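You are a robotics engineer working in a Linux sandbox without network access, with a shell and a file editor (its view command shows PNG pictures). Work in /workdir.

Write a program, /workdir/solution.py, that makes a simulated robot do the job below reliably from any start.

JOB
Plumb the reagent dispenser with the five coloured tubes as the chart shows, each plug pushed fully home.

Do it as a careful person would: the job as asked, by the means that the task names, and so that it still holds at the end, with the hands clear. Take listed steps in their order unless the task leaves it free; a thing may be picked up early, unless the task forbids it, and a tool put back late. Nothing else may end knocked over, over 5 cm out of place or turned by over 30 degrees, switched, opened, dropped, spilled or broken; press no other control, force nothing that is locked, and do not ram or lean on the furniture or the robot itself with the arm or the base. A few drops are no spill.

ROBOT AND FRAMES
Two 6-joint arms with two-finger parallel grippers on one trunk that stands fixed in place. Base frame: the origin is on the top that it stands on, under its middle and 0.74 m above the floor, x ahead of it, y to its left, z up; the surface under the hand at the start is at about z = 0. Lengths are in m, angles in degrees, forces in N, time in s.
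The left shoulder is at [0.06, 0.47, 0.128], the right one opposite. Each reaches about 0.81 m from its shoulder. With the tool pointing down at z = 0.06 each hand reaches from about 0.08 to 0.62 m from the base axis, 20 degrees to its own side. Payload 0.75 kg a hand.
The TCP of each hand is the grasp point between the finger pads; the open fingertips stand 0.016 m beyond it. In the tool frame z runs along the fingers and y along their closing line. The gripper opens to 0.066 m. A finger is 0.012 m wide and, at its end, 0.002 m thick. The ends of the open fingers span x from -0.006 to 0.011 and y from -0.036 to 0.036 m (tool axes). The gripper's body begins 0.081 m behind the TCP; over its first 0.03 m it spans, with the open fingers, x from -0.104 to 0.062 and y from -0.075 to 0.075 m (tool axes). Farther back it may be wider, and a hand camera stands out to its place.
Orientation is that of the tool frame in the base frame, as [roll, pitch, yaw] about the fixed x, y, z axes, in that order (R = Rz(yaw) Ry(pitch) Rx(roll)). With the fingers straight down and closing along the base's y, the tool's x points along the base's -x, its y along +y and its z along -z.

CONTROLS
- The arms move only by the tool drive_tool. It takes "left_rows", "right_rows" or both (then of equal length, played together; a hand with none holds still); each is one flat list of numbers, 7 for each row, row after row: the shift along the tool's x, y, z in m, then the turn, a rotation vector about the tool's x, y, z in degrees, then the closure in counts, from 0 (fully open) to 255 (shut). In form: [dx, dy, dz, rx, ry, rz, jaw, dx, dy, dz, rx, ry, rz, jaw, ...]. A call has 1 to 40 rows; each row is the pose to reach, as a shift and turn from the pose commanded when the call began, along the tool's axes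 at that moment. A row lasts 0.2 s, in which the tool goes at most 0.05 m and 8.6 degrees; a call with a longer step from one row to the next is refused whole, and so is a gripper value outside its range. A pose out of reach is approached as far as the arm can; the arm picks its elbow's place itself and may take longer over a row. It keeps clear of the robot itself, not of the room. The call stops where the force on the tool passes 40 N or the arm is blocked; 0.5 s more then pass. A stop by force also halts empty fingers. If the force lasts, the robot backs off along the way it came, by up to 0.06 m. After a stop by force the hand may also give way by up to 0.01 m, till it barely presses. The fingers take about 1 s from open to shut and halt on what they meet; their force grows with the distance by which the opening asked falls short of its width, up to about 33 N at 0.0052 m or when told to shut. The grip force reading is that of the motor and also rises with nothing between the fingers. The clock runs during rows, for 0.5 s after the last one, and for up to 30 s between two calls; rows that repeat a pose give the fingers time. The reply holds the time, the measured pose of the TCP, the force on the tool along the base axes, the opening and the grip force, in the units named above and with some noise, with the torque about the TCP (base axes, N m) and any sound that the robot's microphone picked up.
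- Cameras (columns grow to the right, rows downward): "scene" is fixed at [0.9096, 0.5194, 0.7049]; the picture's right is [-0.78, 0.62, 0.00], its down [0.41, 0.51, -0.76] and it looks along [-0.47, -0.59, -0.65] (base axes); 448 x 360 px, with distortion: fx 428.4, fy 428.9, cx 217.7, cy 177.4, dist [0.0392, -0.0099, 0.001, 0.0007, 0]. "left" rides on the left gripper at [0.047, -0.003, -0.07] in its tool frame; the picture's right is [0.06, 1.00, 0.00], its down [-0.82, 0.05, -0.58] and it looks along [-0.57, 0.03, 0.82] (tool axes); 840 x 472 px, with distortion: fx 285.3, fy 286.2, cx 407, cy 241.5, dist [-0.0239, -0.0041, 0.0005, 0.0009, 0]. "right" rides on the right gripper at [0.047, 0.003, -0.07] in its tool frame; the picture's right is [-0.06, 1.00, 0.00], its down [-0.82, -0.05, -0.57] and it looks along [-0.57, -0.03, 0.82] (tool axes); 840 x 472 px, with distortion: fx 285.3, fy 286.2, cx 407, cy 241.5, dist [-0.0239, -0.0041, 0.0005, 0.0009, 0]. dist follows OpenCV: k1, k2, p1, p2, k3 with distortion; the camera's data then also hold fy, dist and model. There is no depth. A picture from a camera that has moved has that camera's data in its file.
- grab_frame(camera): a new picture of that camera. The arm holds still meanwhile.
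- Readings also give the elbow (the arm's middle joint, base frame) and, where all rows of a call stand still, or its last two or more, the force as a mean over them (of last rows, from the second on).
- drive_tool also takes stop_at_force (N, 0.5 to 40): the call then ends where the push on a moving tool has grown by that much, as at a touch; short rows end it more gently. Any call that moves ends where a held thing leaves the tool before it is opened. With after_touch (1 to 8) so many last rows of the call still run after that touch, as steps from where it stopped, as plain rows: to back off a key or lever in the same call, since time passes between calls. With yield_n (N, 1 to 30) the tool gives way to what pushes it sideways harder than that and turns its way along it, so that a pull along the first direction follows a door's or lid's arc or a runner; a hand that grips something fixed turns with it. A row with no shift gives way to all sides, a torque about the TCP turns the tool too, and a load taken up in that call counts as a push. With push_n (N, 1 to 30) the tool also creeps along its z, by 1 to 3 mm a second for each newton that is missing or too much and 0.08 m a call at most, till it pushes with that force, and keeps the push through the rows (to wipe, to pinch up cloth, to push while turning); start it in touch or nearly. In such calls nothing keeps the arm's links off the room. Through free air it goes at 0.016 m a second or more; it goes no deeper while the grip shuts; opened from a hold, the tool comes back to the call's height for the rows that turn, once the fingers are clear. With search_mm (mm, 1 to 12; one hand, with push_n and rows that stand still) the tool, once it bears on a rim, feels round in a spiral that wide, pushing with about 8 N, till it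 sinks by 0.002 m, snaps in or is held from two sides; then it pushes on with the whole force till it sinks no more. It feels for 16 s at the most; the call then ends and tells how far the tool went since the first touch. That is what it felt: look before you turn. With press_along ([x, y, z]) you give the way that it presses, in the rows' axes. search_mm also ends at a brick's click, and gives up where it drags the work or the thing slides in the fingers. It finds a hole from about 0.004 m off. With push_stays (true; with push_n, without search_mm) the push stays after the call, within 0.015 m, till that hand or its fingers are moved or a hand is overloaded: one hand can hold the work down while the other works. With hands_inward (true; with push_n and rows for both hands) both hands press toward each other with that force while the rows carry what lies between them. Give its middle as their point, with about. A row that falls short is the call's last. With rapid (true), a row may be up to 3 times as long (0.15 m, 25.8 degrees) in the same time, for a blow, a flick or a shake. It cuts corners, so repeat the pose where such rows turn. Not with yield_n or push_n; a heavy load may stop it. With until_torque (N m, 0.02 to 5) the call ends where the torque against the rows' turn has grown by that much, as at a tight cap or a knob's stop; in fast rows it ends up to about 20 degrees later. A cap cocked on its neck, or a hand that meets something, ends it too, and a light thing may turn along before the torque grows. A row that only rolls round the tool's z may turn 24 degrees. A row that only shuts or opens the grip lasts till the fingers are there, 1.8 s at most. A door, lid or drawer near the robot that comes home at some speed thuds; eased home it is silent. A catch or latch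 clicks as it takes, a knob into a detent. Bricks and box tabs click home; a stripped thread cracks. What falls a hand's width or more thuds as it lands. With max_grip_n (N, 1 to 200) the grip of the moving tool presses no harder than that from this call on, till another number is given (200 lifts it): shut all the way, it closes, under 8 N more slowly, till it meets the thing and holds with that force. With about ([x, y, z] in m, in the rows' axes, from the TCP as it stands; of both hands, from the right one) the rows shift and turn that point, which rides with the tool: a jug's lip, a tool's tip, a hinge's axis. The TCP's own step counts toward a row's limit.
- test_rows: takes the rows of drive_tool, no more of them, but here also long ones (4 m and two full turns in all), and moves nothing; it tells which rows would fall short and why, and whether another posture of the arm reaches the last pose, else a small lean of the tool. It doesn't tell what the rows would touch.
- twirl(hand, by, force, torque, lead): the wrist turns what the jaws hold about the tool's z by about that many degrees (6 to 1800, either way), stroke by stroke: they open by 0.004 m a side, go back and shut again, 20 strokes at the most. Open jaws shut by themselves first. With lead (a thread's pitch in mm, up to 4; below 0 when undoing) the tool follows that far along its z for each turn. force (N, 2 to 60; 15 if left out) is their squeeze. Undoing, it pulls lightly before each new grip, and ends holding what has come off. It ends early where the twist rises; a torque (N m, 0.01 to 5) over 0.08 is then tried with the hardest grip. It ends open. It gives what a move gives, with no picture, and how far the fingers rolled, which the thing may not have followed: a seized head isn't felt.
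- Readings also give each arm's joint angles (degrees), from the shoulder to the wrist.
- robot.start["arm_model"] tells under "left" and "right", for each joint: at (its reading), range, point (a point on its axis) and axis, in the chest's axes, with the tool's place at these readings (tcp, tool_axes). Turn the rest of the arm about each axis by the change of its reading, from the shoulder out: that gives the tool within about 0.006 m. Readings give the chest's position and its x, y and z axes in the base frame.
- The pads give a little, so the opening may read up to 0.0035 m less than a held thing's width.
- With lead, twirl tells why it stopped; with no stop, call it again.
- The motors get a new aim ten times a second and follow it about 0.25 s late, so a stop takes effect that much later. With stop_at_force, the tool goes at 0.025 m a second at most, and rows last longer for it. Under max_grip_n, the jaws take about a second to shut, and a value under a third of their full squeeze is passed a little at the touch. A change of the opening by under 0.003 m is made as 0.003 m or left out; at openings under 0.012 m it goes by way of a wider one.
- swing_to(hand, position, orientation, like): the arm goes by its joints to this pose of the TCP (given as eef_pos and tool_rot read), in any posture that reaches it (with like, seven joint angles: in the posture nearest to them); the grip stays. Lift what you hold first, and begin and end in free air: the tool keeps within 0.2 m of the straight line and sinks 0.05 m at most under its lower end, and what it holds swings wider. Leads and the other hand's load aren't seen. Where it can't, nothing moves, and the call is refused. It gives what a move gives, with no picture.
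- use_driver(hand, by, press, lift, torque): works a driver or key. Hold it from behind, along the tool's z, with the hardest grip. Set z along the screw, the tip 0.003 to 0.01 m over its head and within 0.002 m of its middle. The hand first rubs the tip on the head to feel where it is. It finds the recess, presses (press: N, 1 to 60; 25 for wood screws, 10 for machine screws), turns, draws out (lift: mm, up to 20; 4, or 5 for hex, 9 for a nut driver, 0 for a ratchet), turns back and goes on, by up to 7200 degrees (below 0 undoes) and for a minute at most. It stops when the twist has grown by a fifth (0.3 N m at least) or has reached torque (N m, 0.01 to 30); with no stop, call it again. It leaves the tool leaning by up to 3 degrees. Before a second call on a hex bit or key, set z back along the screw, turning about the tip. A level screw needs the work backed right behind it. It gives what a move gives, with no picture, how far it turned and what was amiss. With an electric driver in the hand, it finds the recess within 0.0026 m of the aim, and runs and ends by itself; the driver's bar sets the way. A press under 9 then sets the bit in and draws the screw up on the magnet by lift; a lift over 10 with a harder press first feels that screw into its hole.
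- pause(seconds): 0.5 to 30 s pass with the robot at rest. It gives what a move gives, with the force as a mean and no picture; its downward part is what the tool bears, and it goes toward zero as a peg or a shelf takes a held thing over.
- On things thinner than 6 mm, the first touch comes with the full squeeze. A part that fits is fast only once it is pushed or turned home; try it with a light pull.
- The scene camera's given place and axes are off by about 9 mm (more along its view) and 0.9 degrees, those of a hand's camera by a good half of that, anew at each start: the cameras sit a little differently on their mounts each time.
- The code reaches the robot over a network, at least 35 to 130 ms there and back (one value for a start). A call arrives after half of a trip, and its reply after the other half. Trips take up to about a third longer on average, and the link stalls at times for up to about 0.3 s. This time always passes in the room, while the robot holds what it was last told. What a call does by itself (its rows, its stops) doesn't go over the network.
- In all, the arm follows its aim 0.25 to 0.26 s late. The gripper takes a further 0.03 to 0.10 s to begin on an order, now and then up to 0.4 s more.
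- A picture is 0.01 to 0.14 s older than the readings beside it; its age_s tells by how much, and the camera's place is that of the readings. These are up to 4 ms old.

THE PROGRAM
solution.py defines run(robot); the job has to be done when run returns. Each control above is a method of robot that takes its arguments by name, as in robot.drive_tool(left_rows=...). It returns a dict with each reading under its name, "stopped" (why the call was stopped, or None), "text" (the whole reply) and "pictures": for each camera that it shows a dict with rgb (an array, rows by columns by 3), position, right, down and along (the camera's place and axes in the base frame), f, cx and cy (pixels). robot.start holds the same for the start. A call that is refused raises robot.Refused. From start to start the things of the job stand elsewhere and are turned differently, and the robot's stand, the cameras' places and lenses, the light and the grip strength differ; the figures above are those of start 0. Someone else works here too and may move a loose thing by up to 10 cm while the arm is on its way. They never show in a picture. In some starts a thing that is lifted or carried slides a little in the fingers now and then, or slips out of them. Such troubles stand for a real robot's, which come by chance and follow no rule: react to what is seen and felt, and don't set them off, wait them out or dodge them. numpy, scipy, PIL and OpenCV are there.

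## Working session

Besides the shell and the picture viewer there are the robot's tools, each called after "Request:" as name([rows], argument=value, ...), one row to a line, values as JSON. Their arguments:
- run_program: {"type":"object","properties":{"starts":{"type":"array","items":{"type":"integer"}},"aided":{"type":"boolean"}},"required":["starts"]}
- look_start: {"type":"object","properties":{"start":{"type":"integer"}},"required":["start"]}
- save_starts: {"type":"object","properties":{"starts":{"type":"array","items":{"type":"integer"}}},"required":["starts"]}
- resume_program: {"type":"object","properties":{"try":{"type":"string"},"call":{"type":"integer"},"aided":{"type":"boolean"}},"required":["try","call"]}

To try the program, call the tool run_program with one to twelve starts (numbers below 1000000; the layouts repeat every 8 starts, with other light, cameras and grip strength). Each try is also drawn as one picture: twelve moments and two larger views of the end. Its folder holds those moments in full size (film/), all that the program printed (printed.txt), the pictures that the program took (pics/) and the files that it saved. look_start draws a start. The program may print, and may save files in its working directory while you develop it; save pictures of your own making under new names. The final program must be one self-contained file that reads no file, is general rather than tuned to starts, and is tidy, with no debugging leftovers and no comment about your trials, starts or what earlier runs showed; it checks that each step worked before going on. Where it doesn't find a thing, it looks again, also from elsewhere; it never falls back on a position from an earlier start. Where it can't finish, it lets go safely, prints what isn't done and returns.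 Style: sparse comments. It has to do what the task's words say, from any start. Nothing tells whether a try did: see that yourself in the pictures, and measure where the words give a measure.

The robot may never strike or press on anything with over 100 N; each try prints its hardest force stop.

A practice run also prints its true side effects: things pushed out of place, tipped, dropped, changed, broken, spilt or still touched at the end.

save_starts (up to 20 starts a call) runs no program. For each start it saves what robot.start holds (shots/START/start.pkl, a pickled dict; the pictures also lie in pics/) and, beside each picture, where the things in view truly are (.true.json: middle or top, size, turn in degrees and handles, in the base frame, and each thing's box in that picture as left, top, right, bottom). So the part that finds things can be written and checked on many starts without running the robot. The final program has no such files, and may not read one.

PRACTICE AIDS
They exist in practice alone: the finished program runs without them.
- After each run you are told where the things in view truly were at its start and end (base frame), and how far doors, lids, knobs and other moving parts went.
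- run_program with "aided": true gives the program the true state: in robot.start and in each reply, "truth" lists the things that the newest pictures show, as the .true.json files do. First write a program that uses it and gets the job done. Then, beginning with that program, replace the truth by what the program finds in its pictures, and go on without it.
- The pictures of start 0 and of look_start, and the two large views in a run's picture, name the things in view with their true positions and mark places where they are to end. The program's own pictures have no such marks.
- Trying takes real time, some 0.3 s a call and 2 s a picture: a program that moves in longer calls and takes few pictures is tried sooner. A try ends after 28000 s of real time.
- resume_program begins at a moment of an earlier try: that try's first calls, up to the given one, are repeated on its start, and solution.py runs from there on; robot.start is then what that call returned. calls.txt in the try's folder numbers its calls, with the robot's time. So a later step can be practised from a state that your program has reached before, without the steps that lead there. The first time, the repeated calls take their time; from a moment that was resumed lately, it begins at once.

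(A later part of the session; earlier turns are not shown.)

```bash
cd /workdir; cat src/p9_job.py
```

```text
# ---------------------------------------------------------------- the job

PROBES = 0.001 * np.array([(1.3, 0), (2.9, 0), (-0.3, 0), (1.6, 0), (4.2, 0), (-1.6, 0), (1.6, 1.5), (1.6, -1.5), (3.2, 0)])
FORCES = (8, 11, 14, 17, 20, 23, 26)
PLUG_GAP = (0.0115, 0.0175)
CATCHING_GAP = 0.036


class Tube:
    """What is known of one tube; `ports` tells which arm takes which port, in their order."""

    def __init__(self, colour, ports, plugs):
        self.colour, self.ports, self.missed, self.way_back, self.regrips = colour, ports, [], [], 0
        a, b = (mouth(port) for port in ports.values())
        self.middle = (a + b) / 2
        self.place = plugs[0].frame.p if plugs else self.middle * [0, 1, 0] + [0.14, 0, 0]
        self.length = 0.23 + 0.77 * abs(a[1] - b[1])
        self.between_tails, self.tether = self.length - 2 * norm(TAIL), self.length - 0.1

    def partner(self, port):
        return next(other for other in self.ports.values() if other != port)

    def arm_for(self, port):
        return next(arm for arm, own in self.ports.items() if own == port)


class Job:
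    def __init__(self, robot):
        self.link = Link(robot)
        self.arms = [Arm(self.link, side) for side in SIDES]
        self.room = Room(self.arms)
        self.survey, self.planner = Survey(self.link, self.room), Planner(self.room)
        self.tubes, self.unsure = [], {}

    # ---- taking hold and letting go

    def grab(self, arm, plug):
        expected = arm.tool.inverse() @ plug.frame
        arm.grip(0)
        if not PLUG_GAP[0] < arm.gap < PLUG_GAP[1]:
            raise Trouble("the fingers did not close on the plug")
        arm.held = Plug(plug.colour, plug_frame(expected.p * [1, 0, 1], expected.R[:, 2] * [1, 0, 1], expected.R[:, 0]))
        arm.leans = [arm.held.lean]

    def close_in(self, arm, plug, frame, grasp, last=0.02):
        """From a stand-off, homes in on the plug by eye and takes it; the last look is from `last` metres back."""
        first = None
        for back in (0.05, 0.02, last, last, last):
            arm.settle((frame @ grasp).back(back), 0.002, 1 if back else 2)
            before, plug = plug, follow_plug(plug, arm.look())
            if plug is None or (plug.lying and (norm(plug.frame.p - before.frame.p) > 0.009 or angle(plug.axis, before.axis) > 20)):
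                raise Trouble("the plug is no longer where it was")
            first = first or plug
            if norm(plug.frame.p - first.frame.p) > 0.035:
                raise Trouble("the plug moves away from the hand")
            frame = plug_frame(plug.frame.p, plug.axis * [1, 1, not plug.lying], frame.R[:, 0])
            if back == last and norm(plug.frame.p - before.frame.p) < 0.004:
                break
        arm.settle(frame @ grasp, tries=2)
        self.grab(arm, plug)

    @staticmethod
    def inspect(arm):
        """Measures how the plug sits in the fingers, unless it is hidden; returns the picture."""
        view, colour = arm.look(), arm.held.colour
        if arm.gap < PLUG_GAP[0]:
            raise Trouble("the plug slipped out of the fingers")
        own = view.at(arm.mount)
        own.mask = np.zeros_like(view.mask)
        fit = fit_held(own, arm.held)
        if fit.match > 0.37:
            # The camera sees the plug side on, so one picture can misjudge its lean.
            plug = Plug(colour, fit.frame)
            arm.leans = arm.leans[-2:] + [plug.lean]
            arm.held = Plug(colour, refine_plug([own], colour, plug.tipped(np.median(arm.leans)).frame, 0.003, 1, (3, 2, 2), True).frame)
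        return view

    def takers(self, tube):
        """The port for which each arm would take a loose plug of the tube."""
        seated = self.seated(tube)
        if not seated:
            return tube.ports
        port = tube.partner(seated[0])
        return {arm: port for arm in self.arms if arm is tube.arm_for(port) or self.planner.seat_room(arm, grasp_pose(), port, seated[0]) > 0.003}

    def suits(self, tube, arm, grasp, well=False):
        """Whether the arm can plug in what it holds with this grasp; `well` asks for about as good a grasp as any."""
        port = self.takers(tube).get(arm)
        if port is None:
            return False
        spare, best = (self.planner.seat_room(arm, one, port, tube.partner(port)) for one in (grasp, grasp_pose()))
        return spare > -0.001 and (not well or (41 < angle(grasp.R[:, 2], UP) < 68 and spare > min(0.002, best - 0.004)))

    def ways_to_pick(self, tube, plugs):
        ways, takers = [], self.takers(tube)
        for arm, plug in itertools.product(self.arms, plugs):
            others = [Post((0, 0), BODY_RADIUS, (-0.012, 0.02), p.frame) for p in plugs if p is not plug]
            missed = sum(norm(plug.frame.p - place) < 0.015 for place in tube.missed)
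            port = takers.get(arm) or next(iter(takers.values()))
            for cost, frame, grasp in self.planner.grasps_for(arm, plug, port, tube.partner(port), others=others)[:8]:
                ways.append((cost + missed * (2 + 2 * self.room.random.random()), arm, plug, frame, grasp))
        return sorted(ways, key=lambda way: way[0])

    def pick(self, tube, choosy=False):
        """Takes a loose plug of the tube; when `choosy`, only if it is soon found and can be gripped well enough to be plugged in."""
        ways, seated = [], self.seated(tube)
        for plugs in itertools.islice(self.survey.search(tube.colour, tube.place), 4 if choosy else None):
            if seated and plugs:
                plugs = plugs[:1]
                self.room.thicket.span(tube.colour, [seat_frame(seated[0], 0).out(TAIL), plugs[0].frame.out(TAIL)], tube.between_tails)
                for view in self.survey.views:
                    self.room.thicket.carve(view, self.room.screens())
            if ways := self.ways_to_pick(tube, plugs):
                break
        ways = [way for way in ways if not choosy or self.suits(tube, way[1], way[-1])]
        for _, arm, plug, frame, grasp in ways[:4]:
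            self.survey.make_way(arm)
            path = self.room.route({arm: arm.chain.solve((frame @ grasp).back(0.05))})
            if path is not None:
                break
        else:
            raise Trouble("no loose plug within reach")
        self.room.thicket.drop(tube.colour)
        tube.place = plug.frame.p
        tube.missed.append(plug.frame.p)
        sides = finger_room(frame, [other for other in plugs if other is not plug]) if grasp.R[1, 1] ** 2 > 0.99 else (OPEN / 2,) * 2
        arm.grip(sum(sides))
        follow([arm], path)
        self.close_in(arm, plug, frame, grasp.shifted([0, (sides[1] - sides[0]) / 2, 0]))
        tube.missed.pop()
        arm.slide(arm.tool.back(0.02).shifted(0.02 * UP))
        self.inspect(arm)

    def reins(self, tube, arm):
        """A test for paths of the arm that keeps the tube slack, where its other end is fixed or held."""
        other = self.room.other(arm)
        ends = [seat_frame(port, 0).out(TAIL) for port in self.seated(tube)] + ([other.tail(other.q)] if other.held else [])
        if not ends:
            return None
        most = max(tube.tether - 0.015, norm(arm.tail(arm.q) - ends[0]) + 0.004)
        return lambda paths: most - norm(arm.tail(paths[arm]) - ends[0])

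    def lay_down(self, tube, arm):
        """Puts the held plug on the table; unless the other hand has the tube too, so that it can be gripped well from there."""
        reins, seated, other = self.reins(tube, arm), self.seated(tube), self.room.other(arm)
        if not reins and arm.tool.p[2] < 0.8 * tube.length:
            with contextlib.suppress(Trouble):
                self.dangle(tube, arm)
        origin = other.tail(other.q) if other.held else mouth(seated[0]) if seated else tube.place
        takers = [] if other.held else self.takers(tube)
        tools = self.planner.resting_poses(arm, takers, origin, (0.55 if reins else 0.9) * tube.length, self.survey.litter)
        slack = (tool for tool in tools if not reins or reins({arm: arm.chain.solve(tool)}) > 0.01)
        for tool in itertools.islice(slack, 10):
            path = self.room.route({arm: arm.chain.solve(tool.shifted(0.03 * UP))}, leeway=reins, effort=150)
            if path is not None:
                break
        else:
            raise Trouble("no room to lay the plug down")
        follow([arm], path, 0.025)
        arm.settle(tool, 0.002, 2)
        tube.place = arm.tool.out(PAD) * [1, 1, 0]
        self.let_go(arm)
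        self.withdraw(arm)

    def hand_over(self, tube, arm):
        """Leaves the tube to the other hand, so that this one can take its plug afresh."""
        tube.regrips += 1
        if tube.way_back:
            path, tube.way_back = np.array(tube.way_back), []
            follow(list(tube.ports), path, 0.025)
        if self.room.other(arm).tool.p[2] - arm.tool.p[2] < 0.6 * tube.length:
            self.lay_down(tube, arm)
        else:
            tube.place = arm.tool.out(PAD)
            tube.missed.append(tube.place)
            self.let_go(arm)

    @staticmethod
    def let_go(arm):
        arm.grip(0.027)
        arm.slide(arm.tool.back(0.035), 0.012)

    def withdraw(self, arm):
        """Draws the hand out from under the tube that it has let go of, as straight back as there is room."""
        ways = []
        for k, (back, up) in enumerate(((0.07, 0), (0.06, 0.025), (0.045, 0.05), (0.03, 0.07), (0, 0.08))):
            path = arm.chain.solve(arm.tool.line_to(arm.tool.back(back).shifted(up * UP)))
            if arm.chain.slack(path).min() > -2 and self.room.clearance(arm, path).min() > min(self.room.clearance(arm, arm.q) - 0.002, 0.005):
                ways.append((0.3 * k + 100 * self.room.brush(arm, path).sum(-1).mean(), path))
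        if ways:
            follow([arm], min(ways, key=lambda way: way[0])[1][:, None], 0.02)

    def give_way(self, tube, arm):
        """Parks the empty hand without taking it through the tube."""
        ends = [seat_frame(port, 0).out(TAIL) for port in self.seated(tube)] + [other.tail(other.q) for other in self.holders()]
        if len(ends) == 2:
            self.room.thicket.span(tube.colour, ends, tube.between_tails)
        elif self.holders():
            self.room.thicket.span(tube.colour, [ends[0], tube.place], norm(ends[0] - tube.place) + 0.01)
        try:
            self.survey.park(arm)
        finally:
            if len(self.seated(tube)) < 2:
                self.room.thicket.drop(tube.colour)

    # ---- getting the second plug into the other hand

    def hoist(self, holder, goal):
        """Rises to the goal's height as steeply as it can, so that the tube is not dragged over the others."""
        shoulder = holder.chain.shoulder.p
        for part in (0, 0.25, 0.5, 0.75):
            place = goal.p + (1 - part) * (holder.tool.p - goal.p) * [1, 1, 0]
            q = holder.chain.solve(Pose(place, rz(heading(place - shoulder) - heading(goal.p - shoulder)) @ goal.R))
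            able = holder.chain.slack(q) > 0 and self.room.clearance(holder, q) > 0.02
            path = self.room.route({holder: q}, 0.03, effort=0) if able and norm(place - goal.p) > 0.05 else None
            if path is not None:
                follow([holder], path, 0.025)
                return

    def plugging_posture(self, tube, arm):
        port = tube.ports[arm]
        return arm.chain.solve(self.planner.best_seat(arm, port, grasp_pose(), tube.partner(port))[0] @ grasp_pose())

    def present(self, tube, holder, rotations, offsets):
        """Holds the tube so that its free plug hangs where the other hand can get at it."""
        near = self.plugging_posture(tube, self.room.other(holder))
        for tool, place in self.planner.hanging_holds(holder, rotations, offsets, tube.middle, near, tube.missed)[:6]:
            q = holder.chain.solve(tool)
            if self.room.route({holder: q}, 0.03) is not None:
                if tool.p[2] > holder.tool.p[2] + 0.08:
                    self.hoist(holder, tool)
                self.room.go({holder: q}, 0.025, margin=0.03)
                tube.place = place
                return
        raise Trouble("no room to let the tube hang")

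    def dangle(self, tube, holder):
        g = grid(yaw=np.arange(-120, 121, 15), pitch=(-15, 0, 15, 30, 50), roll=np.arange(0, 360, 30))
        rotations = rz(g["yaw"]) @ ry(90 + g["pitch"]) @ rz(g["roll"])
        rotations = rotations[(rotations @ holder.held.axis)[:, 2] > -0.05]
        axes = rotations @ holder.held.axis
        bend = np.radians(angle(axes, UP))[:, None] / 2
        hang = (0.15 * (1 - np.cos(bend)) - tube.length) * UP - 0.11 * np.sin(bend) * level(heading(axes))
        self.present(tube, holder, rotations, rotations @ holder.held.frame.p + hang)

    def still_view(self, arm, view, colour):
        """Waits till the tube has stopped swinging; returns a picture from where the arm is."""
        for seconds in (0.5, 8, 8, 8, 8):
            self.link.wait(seconds)
            before, view = view, arm.look()
            if np.sum((view.layer(colour) > 0.6) & (before.gaps(colour) > 2.5)) < 25:
                break
        return view

    def spot_hanging(self, tube, catcher, place, near):
        """The plug that hangs near this place, and the course of its tube."""
        holder = self.room.other(catcher)
        top = holder.tail(holder.q)
        tools, cost = self.planner.catch_costs(catcher, place, near)
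        best = tools[np.argmin(cost)]
        facing, views = heading(best.R[:, 2]), []
        self.room.hanging = [Post(place[:2], 0.05, (0, top[2]))]
        for wide, rise in ((40, 0), (45, 0), (60, 0), (90, 0.08), (180, 0.08)):
            postures = self.room.viewpoints(catcher, place + rise * UP, (0.2, 0.27), (20, 55), (facing - wide, facing + wide), 4000, catcher.chain.solve(best), wide)
            eyes = [view.pose.p for view in views] + [9 * UP]
            view = self.survey.view(catcher, postures[cdist((catcher.chain.tool(postures) @ catcher.mount).p, eyes).min(1) > 0.07])
            if view is not None:
                views = views[-2:] + [view if views else self.still_view(catcher, view, tube.colour)]
                for plug in self.survey.plugs_in(views, tube.colour) if views[1:] else []:
                    hangs = norm(plug.frame.p - top) < tube.length and plug.frame.p[2] < top[2] - 0.06
                    if hangs and (rise or norm((plug.frame.p - place)[:2]) < 0.1):
                        self.room.hanging = []
                        return plug, hanging_tube(views, plug, top)
        raise Trouble("the free plug was not found")

    def take_hanging(self, tube, holder, catcher):
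        port, near = tube.ports[catcher], self.plugging_posture(tube, catcher)
        for good in (4.5, 7, np.inf):
            plug, cord = self.spot_hanging(tube, catcher, tube.place, near)
            ways = [] if plug.lying else self.planner.grasps_for(catcher, plug, port, tube.partner(port), cord=cord, near=near)
< truncated lines 283-293 >
...lder, turns @ holder.tool.R, turns @ offset)
        else:
            raise Trouble("the free plug is out of reach")
        path, frame, grasp = way
        catcher.grip(CATCHING_GAP)
        follow([catcher], path)
        try:
            self.close_in(catcher, plug, frame, grasp, last=0)
        except Trouble:
            catcher.grip(CATCHING_GAP)
            catcher.slide(catcher.tool.back(0.05))
            raise

    def catch(self, tube, holder):
        """Lets the tube hang from one hand and takes its free plug with the other."""
        catcher, tube.way_back = self.room.other(holder), []
        self.give_way(tube, catcher)
        self.dangle(tube, holder)
        try:
            self.take_hanging(tube, holder, catcher)
        except Trouble:
            tube.missed.append(tube.place)
            self.survey.make_way(holder)
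            raise
        finally:
            self.room.hanging = []
        for arm in self.arms:
            self.inspect(arm)
        tube.tether = max(norm(holder.tail(holder.q) - catcher.tail(catcher.q)), 0.6 * tube.length)

    # ---- plugging in

    def carry(self, tube, first):
        """Takes the first arm's plug over its port, while the other hand follows with its own as near as it may."""
        second, port = self.room.other(first), tube.ports[first]
        later = tube.partner(port)
        seat, _ = self.planner.best_seat(first, port, first.grasp, later, first.q)
        hover = (seat @ first.grasp).shifted(HOVER * UP)
        busy = first.chain.solve(Pose([hover.p + 0.02 * UP, hover.p - HOVER * UP, hover.back(0.06).p], [hover.R] * 3))

        def reins(limits, paths):
            """The tube stays slack, and leads to neither hand's camera side nor behind it, for it would wind round the hand."""
            span = norm(first.tail(paths[first]) - second.tail(paths[second]))
            spare = [tube.tether + 0.004 - span]
            for arm, other in ((first, second), (second, first)):
                lead = unit((arm.chain.tool(paths[arm]).inverse() @ Pose(other.tail(paths[other]))).p)[:, [0, 2]] * [1, -1]
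                most = np.maximum(lead[-1], lead[0] - 4 * (span[0] - span[:, None])) + 0.05
                spare.append(0.1 * (np.maximum(limits, most) - lead).min(1))
            return np.min(spare, 0)

        postures = self.planner.waiting_postures(second, later, port, busy, tube.tether)
        for limits, drag, count in (((0.15, 0.3), 0.0005, 4), ((0.5, 0.35), 0.0005, 4), ((0.5, 0.45), 0.0015, 3), ((1, 1), 0.0015, 5)):
            for q in postures[:count]:
                path = self.room.route({first: busy[0], second: q}, leeway=functools.partial(reins, limits), most_drag=drag)
                if path is not None:
                    follow([first, second], path, 0.025)
                    tube.way_back[:0] = list(path[::-1])
                    return seat
        raise Trouble("no clear way to the ports")

    def follow_on(self, tube, arm, port):
        """Takes the second plug of a tube over its port."""
        seat, _ = self.planner.best_seat(arm, port, arm.grasp, tube.partner(port), arm.q)
        self.room.go({arm: arm.chain.solve((seat @ arm.grasp).shifted((HOVER + 0.02) * UP))}, 0.025, leeway=self.reins(tube, arm))
        return seat

    def locate(self, arm, port):
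        """What has to be put before the arm's poses to make them true near this port."""
        view = self.inspect(arm)
        body = Post((0, 0), BODY_RADIUS + 0.001, (-0.02, BODY_HALF + 0.001))
        nose = Post((0, 0), NOSE.radius + 0.001, (0, NOSE.z[1] + 0.001))
        fit = sight_port(view, port, self.room.plugged, [part.placed(arm.tool @ arm.held.frame) for part in (body, nose)])
        return fit.frame @ view.pose.inverse() if fit.found > 14 else Pose()

    def align(self, arm, port, seat):
        """Brings the plug's nose over the bore by eye; returns the seat and the tool's pose for it, as the arm's readings have them."""
        home = seat @ arm.grasp
        for attempt in range(5):
            arm.settle(home.shifted(HOVER * UP), 0.001, 2)
            goal = self.locate(arm, port).inverse() @ seat
            tilt = (goal @ arm.grasp).step_to(arm.tool)[3:]
            # The plug has some play between the pads, so the last of its tilt is only halved.
            tip = goal.out(NOSE.z[1] * UP)
            home = Pose(tip, turn(tilt * (0.5 if attempt else 0))) @ (goal @ arm.grasp).shifted(-tip)
            miss = (arm.tool @ arm.held.frame).out(NOSE.z[1] * UP) - tip - HOVER * UP
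            if norm(miss) < 0.0035 and norm(tilt) < np.radians(4 + 1.5 * attempt):
                return goal, home
        raise Trouble(f"the plug could not be lined up with {port}")

    @staticmethod
    def height(arm, goal):
        return (arm.tool @ arm.held.frame).p[2] - goal.p[2]

    def find_bore(self, arm, port, seat):
        """Feels for the bore with light pushes till the nose is in it; returns the seat as the arm's own readings have it."""
        for attempt, (ahead, aside) in enumerate(PROBES):
            if attempt % 3 == 0:
                arm.leans = arm.leans[-1:] if attempt else arm.leans
                goal, aligned = self.align(arm, port, seat)
            home = aligned.shifted(goal.R @ [-ahead, aside, 0])
            arm.settle(home.shifted(0.013 * UP), 0.0007, 2)
            arm.press(home.shifted(0.01 * UP), 1)
            arm.press(home.shifted(0.0085 * UP), 4)
            if 0.0082 < self.height(arm, goal) < 0.0102:
                arm.press(home.shifted(0.0075 * UP), 7)
            if self.height(arm, goal) < 0.0082:
                self.inspect(arm)
                if angle(arm.tool.R @ arm.held.axis, -UP) > 18:
                    raise Trouble("the plug has tipped in the fingers")
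                if self.height(arm, goal) < 0.0092:
                    return goal
        raise Trouble(f"the bore of {port} was not found")

    def insert(self, tube, arm, port, seat):
        self.link.heard, tube.place = "", mouth(port) * [0, 1, 0] + [0.06, 0, 0]
        try:
            goal = self.find_bore(arm, port, seat)
        except Trouble:
            arm.slide(arm.tool.shifted(0.02 * UP))
            raise
        self.room.plugged[port], self.unsure[port] = tube.colour, arm
        self.push_home(arm, port, goal, fresh=True)

    def push_home(self, arm, port, goal, fresh=False):
        """Pushes harder and harder, lets go and checks by eye; a plug that is `fresh` in its port has to be heard to snap home."""
        home = goal @ arm.grasp
        home = home.shifted((arm.tool.p - home.p) * [1, 1, 0])
        try:
            for force in FORCES:
                if "snap" not in self.link.heard and self.height(arm, goal) > -0.004:
                    arm.press(home.shifted(max(self.height(arm, goal) - 0.003, -0.001) * UP), force)
            arm.press(arm.tool, 0)
        finally:
            self.let_go(arm)
        height, _ = self.examine(arm, port)
        self.withdraw(arm)
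        snapped = "snap" in self.link.heard
        if not (snapped if height is None else height < HOME and (snapped or not fresh)):
            raise Trouble(f"the plug in {port} is not home")
        del self.unsure[port]

    def examine(self, arm, port):
        """How far the plug in the port is from home (None if unseen), and the correction for the arm's poses."""
        view = arm.look()
        true = view.at(sight_port(view, port, self.room.plugged, []).frame)
        return standing_height(true, port, self.room.plugged[port]), true.pose @ view.pose.inverse()

    def retake(self, tube, arm, port):
        """Grips the plug that is in the port; returns its seat as the arm's own readings have it."""
        seat, _ = self.planner.best_seat(arm, port, grasp_pose(), tube.partner(port), arm.q)
        if not self.room.other(arm).held:
            self.survey.make_way(arm)
        arm.grip(0.027)
        self.room.go({arm: arm.chain.solve((seat @ grasp_pose()).back(0.04))})
        height, correction = self.examine(arm, port)
        goal = correction.inverse() @ seat
        plug = Plug(tube.colour, goal.shifted(max(height or 0, 0) * UP))
        arm.settle((plug.frame @ grasp_pose()).back(0.015), 0.002, 1)
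        arm.settle(plug.frame @ grasp_pose(), tries=2)
        try:
            self.grab(arm, plug)
        except Trouble:
            if height is None and arm.gap < PLUG_GAP[0]:
                self.forget(port)
            self.let_go(arm)
            raise
        self.link.heard = ""
        return goal

    def forget(self, port):
        del self.room.plugged[port]
        self.unsure.pop(port, None)

    def unplug(self, tube, arm, port):
        if port.startswith("bottle"):
            raise Trouble(f"pulling the plug would lift {port}")
        goal = self.retake(tube, arm, port)
        self.unsure[port], start = arm, arm.tool
        for force in FORCES:
            arm.press(start.shifted((self.height(arm, goal) + 0.003) * UP), -force)
            if self.height(arm, goal) > 0.008:
                break
        else:
            self.let_go(arm)
            raise Trouble(f"the plug in {port} does not come out")
        self.forget(port)
        arm.slide(start.shifted(0.035 * UP), 0.01)
        self.inspect(arm)

    # ---- the course of the work

    def seated(self, tube):
        return [port for port in tube.ports.values() if port in self.room.plugged]

    def holders(self):
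        return [arm for arm in self.arms if arm.held]

    def done(self, tube):
        return all(port in self.room.plugged and port not in self.unsure for port in tube.ports.values())

    def advance(self, tube, stuck):
        """Does the next step for the tube from whatever state it is in; when `stuck` there, goes a step back instead."""
        seated, holders, first = self.seated(tube), self.holders(), next(iter(tube.ports))
        unsure = [port for port in seated if port in self.unsure]
        poor = [arm for arm in holders if stuck or not self.suits(tube, arm, arm.grasp, not seated and tube.regrips < 2)]
        if unsure and not stuck:
            self.push_home(self.unsure[unsure[0]], unsure[0], self.retake(tube, self.unsure[unsure[0]], unsure[0]))
        elif unsure:
            self.unplug(tube, self.unsure.pop(unsure[0]), unsure[0])
        elif seated and holders:
            self.give_way(tube, self.room.other(holders[0]))
            if poor:
                self.lay_down(tube, holders[0])
            else:
                port = tube.partner(seated[0])
                self.insert(tube, holders[0], port, self.follow_on(tube, holders[0], port))
        elif seated and stuck and not seated[0].startswith("bottle"):
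            self.unplug(tube, tube.arm_for(seated[0]), seated[0])
        elif not holders:
            self.pick(tube, choosy=bool(seated) and not seated[0].startswith("bottle"))
        elif len(holders) == 2 and poor:
            self.hand_over(tube, first if stuck and tube.way_back else min(poor, key=lambda arm: arm.tool.p[2]))
        elif len(holders) == 2:
            self.insert(tube, first, tube.ports[first], self.carry(tube, first))
        elif stuck:
            self.lay_down(tube, holders[0])
            tube.missed.append(tube.place + BODY_FLAT * UP)
        else:
            self.catch(tube, holders[0])

    def recover(self, tube):
        """Notes which hands have lost their plugs, and opens them."""
        self.room.hanging = []
        if len(self.seated(tube)) < 2:
            self.room.thicket.drop(tube.colour)
        for arm in self.arms:
            if arm.jaw == 255 and not (arm.held and arm.gap > PLUG_GAP[0]):
                with contextlib.suppress(Trouble):
                    arm.grip(OPEN)

    def plumb(self, tube):
        failures, setbacks, tube.regrips = collections.Counter(), 0, 0
        for _ in range(30):
            if self.done(tube) or setbacks >= 12:
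                break
            state = len(self.seated(tube)), len(self.holders()), sum(port in self.unsure for port in tube.ports.values())
            stuck = failures[state] >= (5 if state == (0, 1, 0) else 2)
            try:
                self.advance(tube, stuck)
                failures[state] = 0
            except Trouble as trouble:
                print(f"{tube.colour} tube: {trouble}")
                failures[state], setbacks = 0 if stuck else failures[state] + 1, setbacks + 1
                self.recover(tube)
        self.clear_hands(tube)

    def clear_hands(self, tube):
        for arm in self.holders():
            try:
                self.lay_down(tube, arm)
            except Trouble:
                with contextlib.suppress(Trouble):
                    arm.grip(OPEN)
        for arm in self.arms + self.arms:
            with contextlib.suppress(Trouble):
                self.give_way(tube, arm)

    def trace(self):
        """Learns anew where the fitted tubes run."""
        for tube in self.tubes:
            self.room.thicket.drop(tube.colour)
            if len(self.seated(tube)) == 2:
                self.room.thicket.span(tube.colour, [seat_frame(port, 0).out(TAIL) for port in self.seated(tube)], tube.between_tails)
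        with contextlib.suppress(Trouble):
            self.survey.trace()

    def check_ports(self):
        """Marks as unsure the plugs that aren't seen to be home."""
        for port, height in self.survey.gauge().items():
            if height is not None and height > HOME:
                self.unsure[port] = next(tube.arm_for(port) for tube in self.tubes if port in tube.ports.values())

    def prepare(self):
        for last in (False, False, True):
            try:
                wanted = self.survey.begin()
                break
            except Trouble:
                if last:
                    raise
        plugs, stacked = self.survey.find_tubes()
        self.tubes = [Tube(colour, ports, plugs[colour]) for colour, ports in self.planner.schedule(wanted, plugs, stacked)]

    def work(self):
        self.prepare()
        for _ in range(3):
            for tube in self.tubes:
                if not self.done(tube):
                    self.plumb(tube)
                    self.trace()
            self.check_ports()
            if all(self.done(tube) for tube in self.tubes):
                return

    def retire(self):
        for tube in self.tubes:
            if any(arm.held.colour == tube.colour for arm in self.holders()):
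                self.clear_hands(tube)
        for arm in self.arms + self.arms:
            with contextlib.suppress(Trouble):
                self.survey.park(arm)


def run(robot):
    job = Job(robot)
    try:
        job.work()
    except (Trouble, ValueError, IndexError) as trouble:
        print(f"Stopped: {trouble}")
    job.retire()
    missing = [colour for colour in COLOURS if not any(tube.colour == colour and job.done(tube) for tube in job.tubes)]
    print(f"Not plumbed: {', '.join(missing)}" if missing else "All five tubes are plumbed.")
```

```bash
cd /workdir; sed -n 276,300p src/p9_job.py; cat src/p5_arm.py
```

```text
        raise Trouble("the free plug was not found")

    def take_hanging(self, tube, holder, catcher):
        port, near = tube.ports[catcher], self.plugging_posture(tube, catcher)
        for good in (4.5, 7, np.inf):
            plug, cord = self.spot_hanging(tube, catcher, tube.place, near)
            ways = [] if plug.lying else self.planner.grasps_for(catcher, plug, port, tube.partner(port), cord=cord, near=near)
            self.room.hanging = [cord, Post(plug.frame.p[:2], 0.012, (0, plug.frame.p[2]))]
            paths = ((self.room.route({catcher: catcher.chain.solve((frame @ grasp).back(0.05))}), frame, grasp) for cost, frame, grasp in ways[:4] if cost < good)
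            if way := next((way for way in paths if way[0] is not None), None):
                break
            if norm((plug.frame.p - holder.tool.p)[:2]) > 0.12:
                raise Trouble("the hanging tube has caught on something")
            turns = rz(np.arange(-45, 46, 15))
            offset = plug.frame.p - holder.tool.p - 0.03 * UP * (plug.frame.p[2] < 0.03)
            self.survey.park(catcher)
            self.room.hanging = []
            self.present(tube, holder, turns @ holder.tool.R, turns @ offset)
        else:
            raise Trouble("the free plug is out of reach")
        path, frame, grasp = way
        catcher.grip(CATCHING_GAP)
        follow([catcher], path)
        try:
            self.close_in(catcher, plug, frame, grasp, last=0)


# ---------------------------------------------------------------- the arms

class Trouble(Exception):
    """A step that did not work."""


class Link:
    """Calls the robot; keeps its newest readings and what it has heard."""

    def __init__(self, robot):
        self.robot, self.readings, self.heard = robot, dict(robot.start), ""

    def call(self, name, **arguments):
        try:
            reply = getattr(self.robot, name)(**arguments)
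        except self.robot.Refused as refusal:
            raise Trouble(f"{name} was refused: {refusal}") from refusal
        self.readings.update(reply)
        self.heard += "".join(line for line in reply["text"].splitlines() if line.startswith("heard"))
        return reply

    def picture(self, camera):
        return View(self.call("grab_frame", camera=camera)["pictures"][camera])

    def wait(self, seconds):
        self.call("pause", seconds=seconds)


def whitener(info, floor):
    return np.linalg.cholesky(np.linalg.inv(np.linalg.inv(info + np.eye(6)) + np.linalg.inv(floor))).T


class Arm:
    """One arm with its camera. Poses are true ones in the dispenser's frame; postures are joint readings."""

    def __init__(self, link, side):
        self.link, self.side = link, side
        self.nominal = self.chain = Chain(link.robot.start, side)
        first = View(link.robot.start["pictures"][side])
        self.given_mount = self.mount = self.nominal.tool(self.q).inverse() @ first.pose
        self.finger_views, self.finger_fit, self.wide_view = [first.at(self.mount)], None, None
        self.first_shoulder, self.sightings, self.errors = self.nominal.shoulder, [], np.zeros(17)
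        self.aim, self.bias, self.load, self.jaw, self.held, self.leans = None, np.zeros(6), 0, 0, None, []

    def reading(self, name):
        return self.link.readings[f"{self.side}_{name}"]

    @property
    def q(self):
        """The posture; the pose's readings give it more finely than those of the joints."""
        joints = np.array(self.reading("joint angles"))[REAL_JOINTS]
        q = self.nominal.solve(Pose(self.reading("eef_pos"), Rotation.from_euler("xyz", self.reading("tool_rot"), degrees=True).as_matrix()))
        return q if np.abs(wrap(q - joints)).max() < 10 else joints

    @property
    def gap(self):
        return float(self.reading("width"))

    @property
    def tool(self):
        return self.chain.tool(self.q)

    @property
    def grasp(self):
        """The tool's pose in the frame of the held plug, whose x is taken toward the hand."""
        return plug_frame(self.held.frame.p, self.held.axis, -UP).inverse()

    def tail(self, q):
        """Where the tube is, a little behind the held plug."""
        return (self.chain.tool(q) @ self.held.frame @ Pose(TAIL)).p

    def stand_in(self, frame):
        self.first_shoulder = frame.inverse() @ self.nominal.shoulder
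        self.sightings, self.errors = [], np.zeros(17)
        self.chain = self.nominal.changed(self.first_shoulder, np.zeros(6))

    def look(self):
        view = self.link.picture(self.side)
        if len(self.finger_views) < 4 and self.jaw == 0:
            self.finger_views.append(view.at(self.given_mount))
            self.finger_fit = sight_fingers(self.finger_views, self.gap)
            self.mount = self.finger_fit.frame
        view.pose = self.tool @ self.mount
        mask_fingers(view, self.mount, self.gap, 2)
        if self.jaw == 0:
            self.wide_view = view
        return view

    def outlook(self, q):
        """A view that tells what the camera would have in its picture in this posture."""
        return self.wide_view.at(self.chain.tool(q) @ self.mount)

    def sight(self, view, plugged=()):
        """Puts the view where the dispenser shows it to be and learns from that; tells whether it could."""
        metres, degrees = ((0.015, 4.0), (0.008, 2.5), (0.005, 1.5), (0.002, 0.5))[min(len(self.sightings), 3)]
        fit = sight_dispenser(view, metres, degrees, plugged)
        if fit.found < 120 or fit.share < 0.5:
            return False
        view.pose = fit.frame
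        self.sightings.append((self.q, fit.frame, whitener(fit.info, spread(0.001, 0.15))))
        self.calibrate()
        return True

    def calibrate(self):
        """Fits the shoulder's place, the joints' offsets and the camera's mount to all sightings."""
        postures, poses, weights = zip(*self.sightings)
        seen = Pose([pose.p for pose in poses], [pose.R for pose in poses])
        sigma = np.r_[0.02, 0.02, 0.002, np.radians([0.15, 0.15, 3]), 1, 1, 2.5, 2.5, 2.5]
        fingers = whitener(25 * self.finger_fit.info + spread(0.01, 0.4), spread(0.0003, 0.1))

        def model(x):
            return self.nominal.changed(self.first_shoulder.nudged(x[:6]), np.r_[0, x[6:11]]), self.finger_fit.frame.nudged(x[11:])

        def misfit(x):
            chain, mount = model(x)
            eye = chain.tool(np.array(postures)) @ mount
            steps = np.c_[seen.p - eye.p, turn_vector(seen.R @ np.swapaxes(eye.R, 1, 2))]
            return np.r_[apply(np.array(weights), steps).ravel(), x[:11] / sigma, fingers @ x[11:]]

        self.errors = least_squares(misfit, self.errors, x_scale=np.r_[sigma, [0.002] * 6], loss="soft_l1", f_scale=2, max_nfev=12).x
        self.chain, self.mount = model(self.errors)

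    def anchor(self):
        """Rows count from the commanded pose; where that is unknown, the present one is commanded."""
        if self.aim is None:
            self.aim, self.load = self.q - self.chain.slop(self.q)[0], 0
            pose = self.nominal.tool(self.aim)
            with contextlib.suppress(Trouble):
                if not self.link.call("swing_to", hand=self.side, position=pose.p.tolist(), like=np.insert(self.aim, 2, 0).tolist(),
                                      orientation=Rotation.from_matrix(pose.R).as_euler("xyz", degrees=True).tolist())["stopped"]:
                    return
            self.aim = self.q

    def rows(self, aims):
        steps = self.nominal.tool(self.aim).inverse() @ self.nominal.tool(aims)
        return np.c_[steps.p, np.degrees(turn_vector(steps.R)), np.full(len(aims), self.jaw)].ravel().tolist()

    def aims_for(self, path):
        """Aims that make the soft joints follow the postures."""
        sag, band = self.chain.slop(path)
        moves = np.diff(np.vstack([self.q, path]), axis=0)
        lead, leads = (self.aim - self.load - self.q + sag[0] + self.bias).clip(-band[0], band[0]), []
        for move, limit in zip(moves, band):
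            lead = (lead + 6 * move).clip(-limit, limit)
            leads.append(lead)
        return path - sag - self.bias + np.array(leads)

    def straight(self, pose):
        path = self.chain.solve(self.tool.line_to(pose))
        if self.chain.slack(path).min() < min(self.chain.slack(self.q), 0) - 3:
            raise Trouble("a pose is out of reach")
        return path

    def slide(self, pose, pace=0.02):
        follow([self], self.straight(pose)[:, None], pace)

    def settle(self, pose, tolerance=0.0007, tries=3):
        """Goes straight to the pose and corrects what the joints fall short of."""
        for _ in range(tries):
            self.slide(pose, 0.01)
            if norm(self.tool.p - pose.p) < tolerance:
                break

    def press(self, pose, force):
        """Heads for the pose while the held plug is pushed down with this extra force."""
        self.anchor()
        corners = np.array([self.q, self.chain.solve(pose)])
        if np.isnan(corners).any():
            raise Trouble("a pose is out of reach")
        path = paced([self], corners[:, None], 0.001, 1.0)[:, 0]
        path = np.vstack([path, path[-1:].repeat(max(3 - len(path), 1), 0)])
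        load = self.chain.give(self.q, self.held.frame.p, -force * UP)
        loads = self.load + (load - self.load) * np.minimum(np.arange(1, len(path) + 1) / 3, 1)[:, None]
        aims, self.load = self.aims_for(path) + loads, load
        drive([self], aims[:, None])

    def grip(self, gap):
        self.anchor()
        jaw = int(np.clip(255 * (1 - gap / FULL_GAP), 0, 255))
        if jaw != self.jaw or abs(self.gap - gap) > 0.02:
            self.jaw, self.held = jaw, None
            drive([self], self.aim[None, None])


def drive(arms, aims):
    """Plays the aims (rows x arms x joints). Where the arms don't get there, the commanded poses are unknown."""
    if np.isnan(aims).any():
        raise Trouble("a pose is out of reach")
    for part in np.array_split(aims, (len(aims) + 39) // 40):
        reply = arms[0].link.call("drive_tool", **{f"{arm.side}_rows": arm.rows(part[:, k]) for k, arm in enumerate(arms)})
        astray = "out of reach" in reply["text"] or any((np.abs(aim - arm.q) - np.abs(arm.load)).max() > 8 for arm, aim in zip(arms, part[-1]))
        for arm, aim in zip(arms, part[-1]):
            arm.aim = None if reply["stopped"] or astray else aim
        if reply["stopped"] or astray:
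            raise Trouble(f"the arm did not get to its pose: {reply['stopped'] or 'it fell short'}")


def paced(arms, path, pace, degrees=6.5):
    """The path (rows x arms x joints) in rows of at most `pace` metres, without its first one."""
    fine, cost = dense(path, 1.0), 1e-9
    for k, arm in enumerate(arms):
        tools = arm.chain.tool(fine[:, k])
        turns = np.degrees(norm(turn_vector(tools.R[1:] @ np.swapaxes(tools.R[:-1], 1, 2))))
        cost = np.maximum(cost, np.maximum(norm(np.diff(tools.p, axis=0)) / pace, turns / degrees))
    cost = np.r_[0, np.cumsum(cost)]
    marks = np.linspace(0, cost[-1], int(cost[-1]) + 2)[1:]
    return np.apply_along_axis(lambda joint: np.interp(marks, cost, joint), 0, fine)


def follow(arms, path, pace=0.035):
    """Takes the arms through the postures (rows x arms x joints) together."""
    if np.isnan(path).any():
        raise Trouble("a pose is out of reach")
    for arm in arms:
        arm.anchor()
    path = paced(arms, np.concatenate([[[arm.q for arm in arms]], path]), pace)
    aims = np.stack([np.vstack([arm.aim, arm.aims_for(path[:, k])]) for k, arm in enumerate(arms)], 1)
    drive(arms, np.concatenate([paced(arms, aims[k:k + 2], 0.048, 8.3) for k in range(len(path))]))
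    for k, arm in enumerate(arms):
        off, arm.load = arm.q - path[-1, k], 0
        if np.abs(off[:3]).max() > 1.2:
            arm.aim = None
        else:
            arm.bias = (arm.bias + 0.3 * off).clip(-0.4, 0.4)
```

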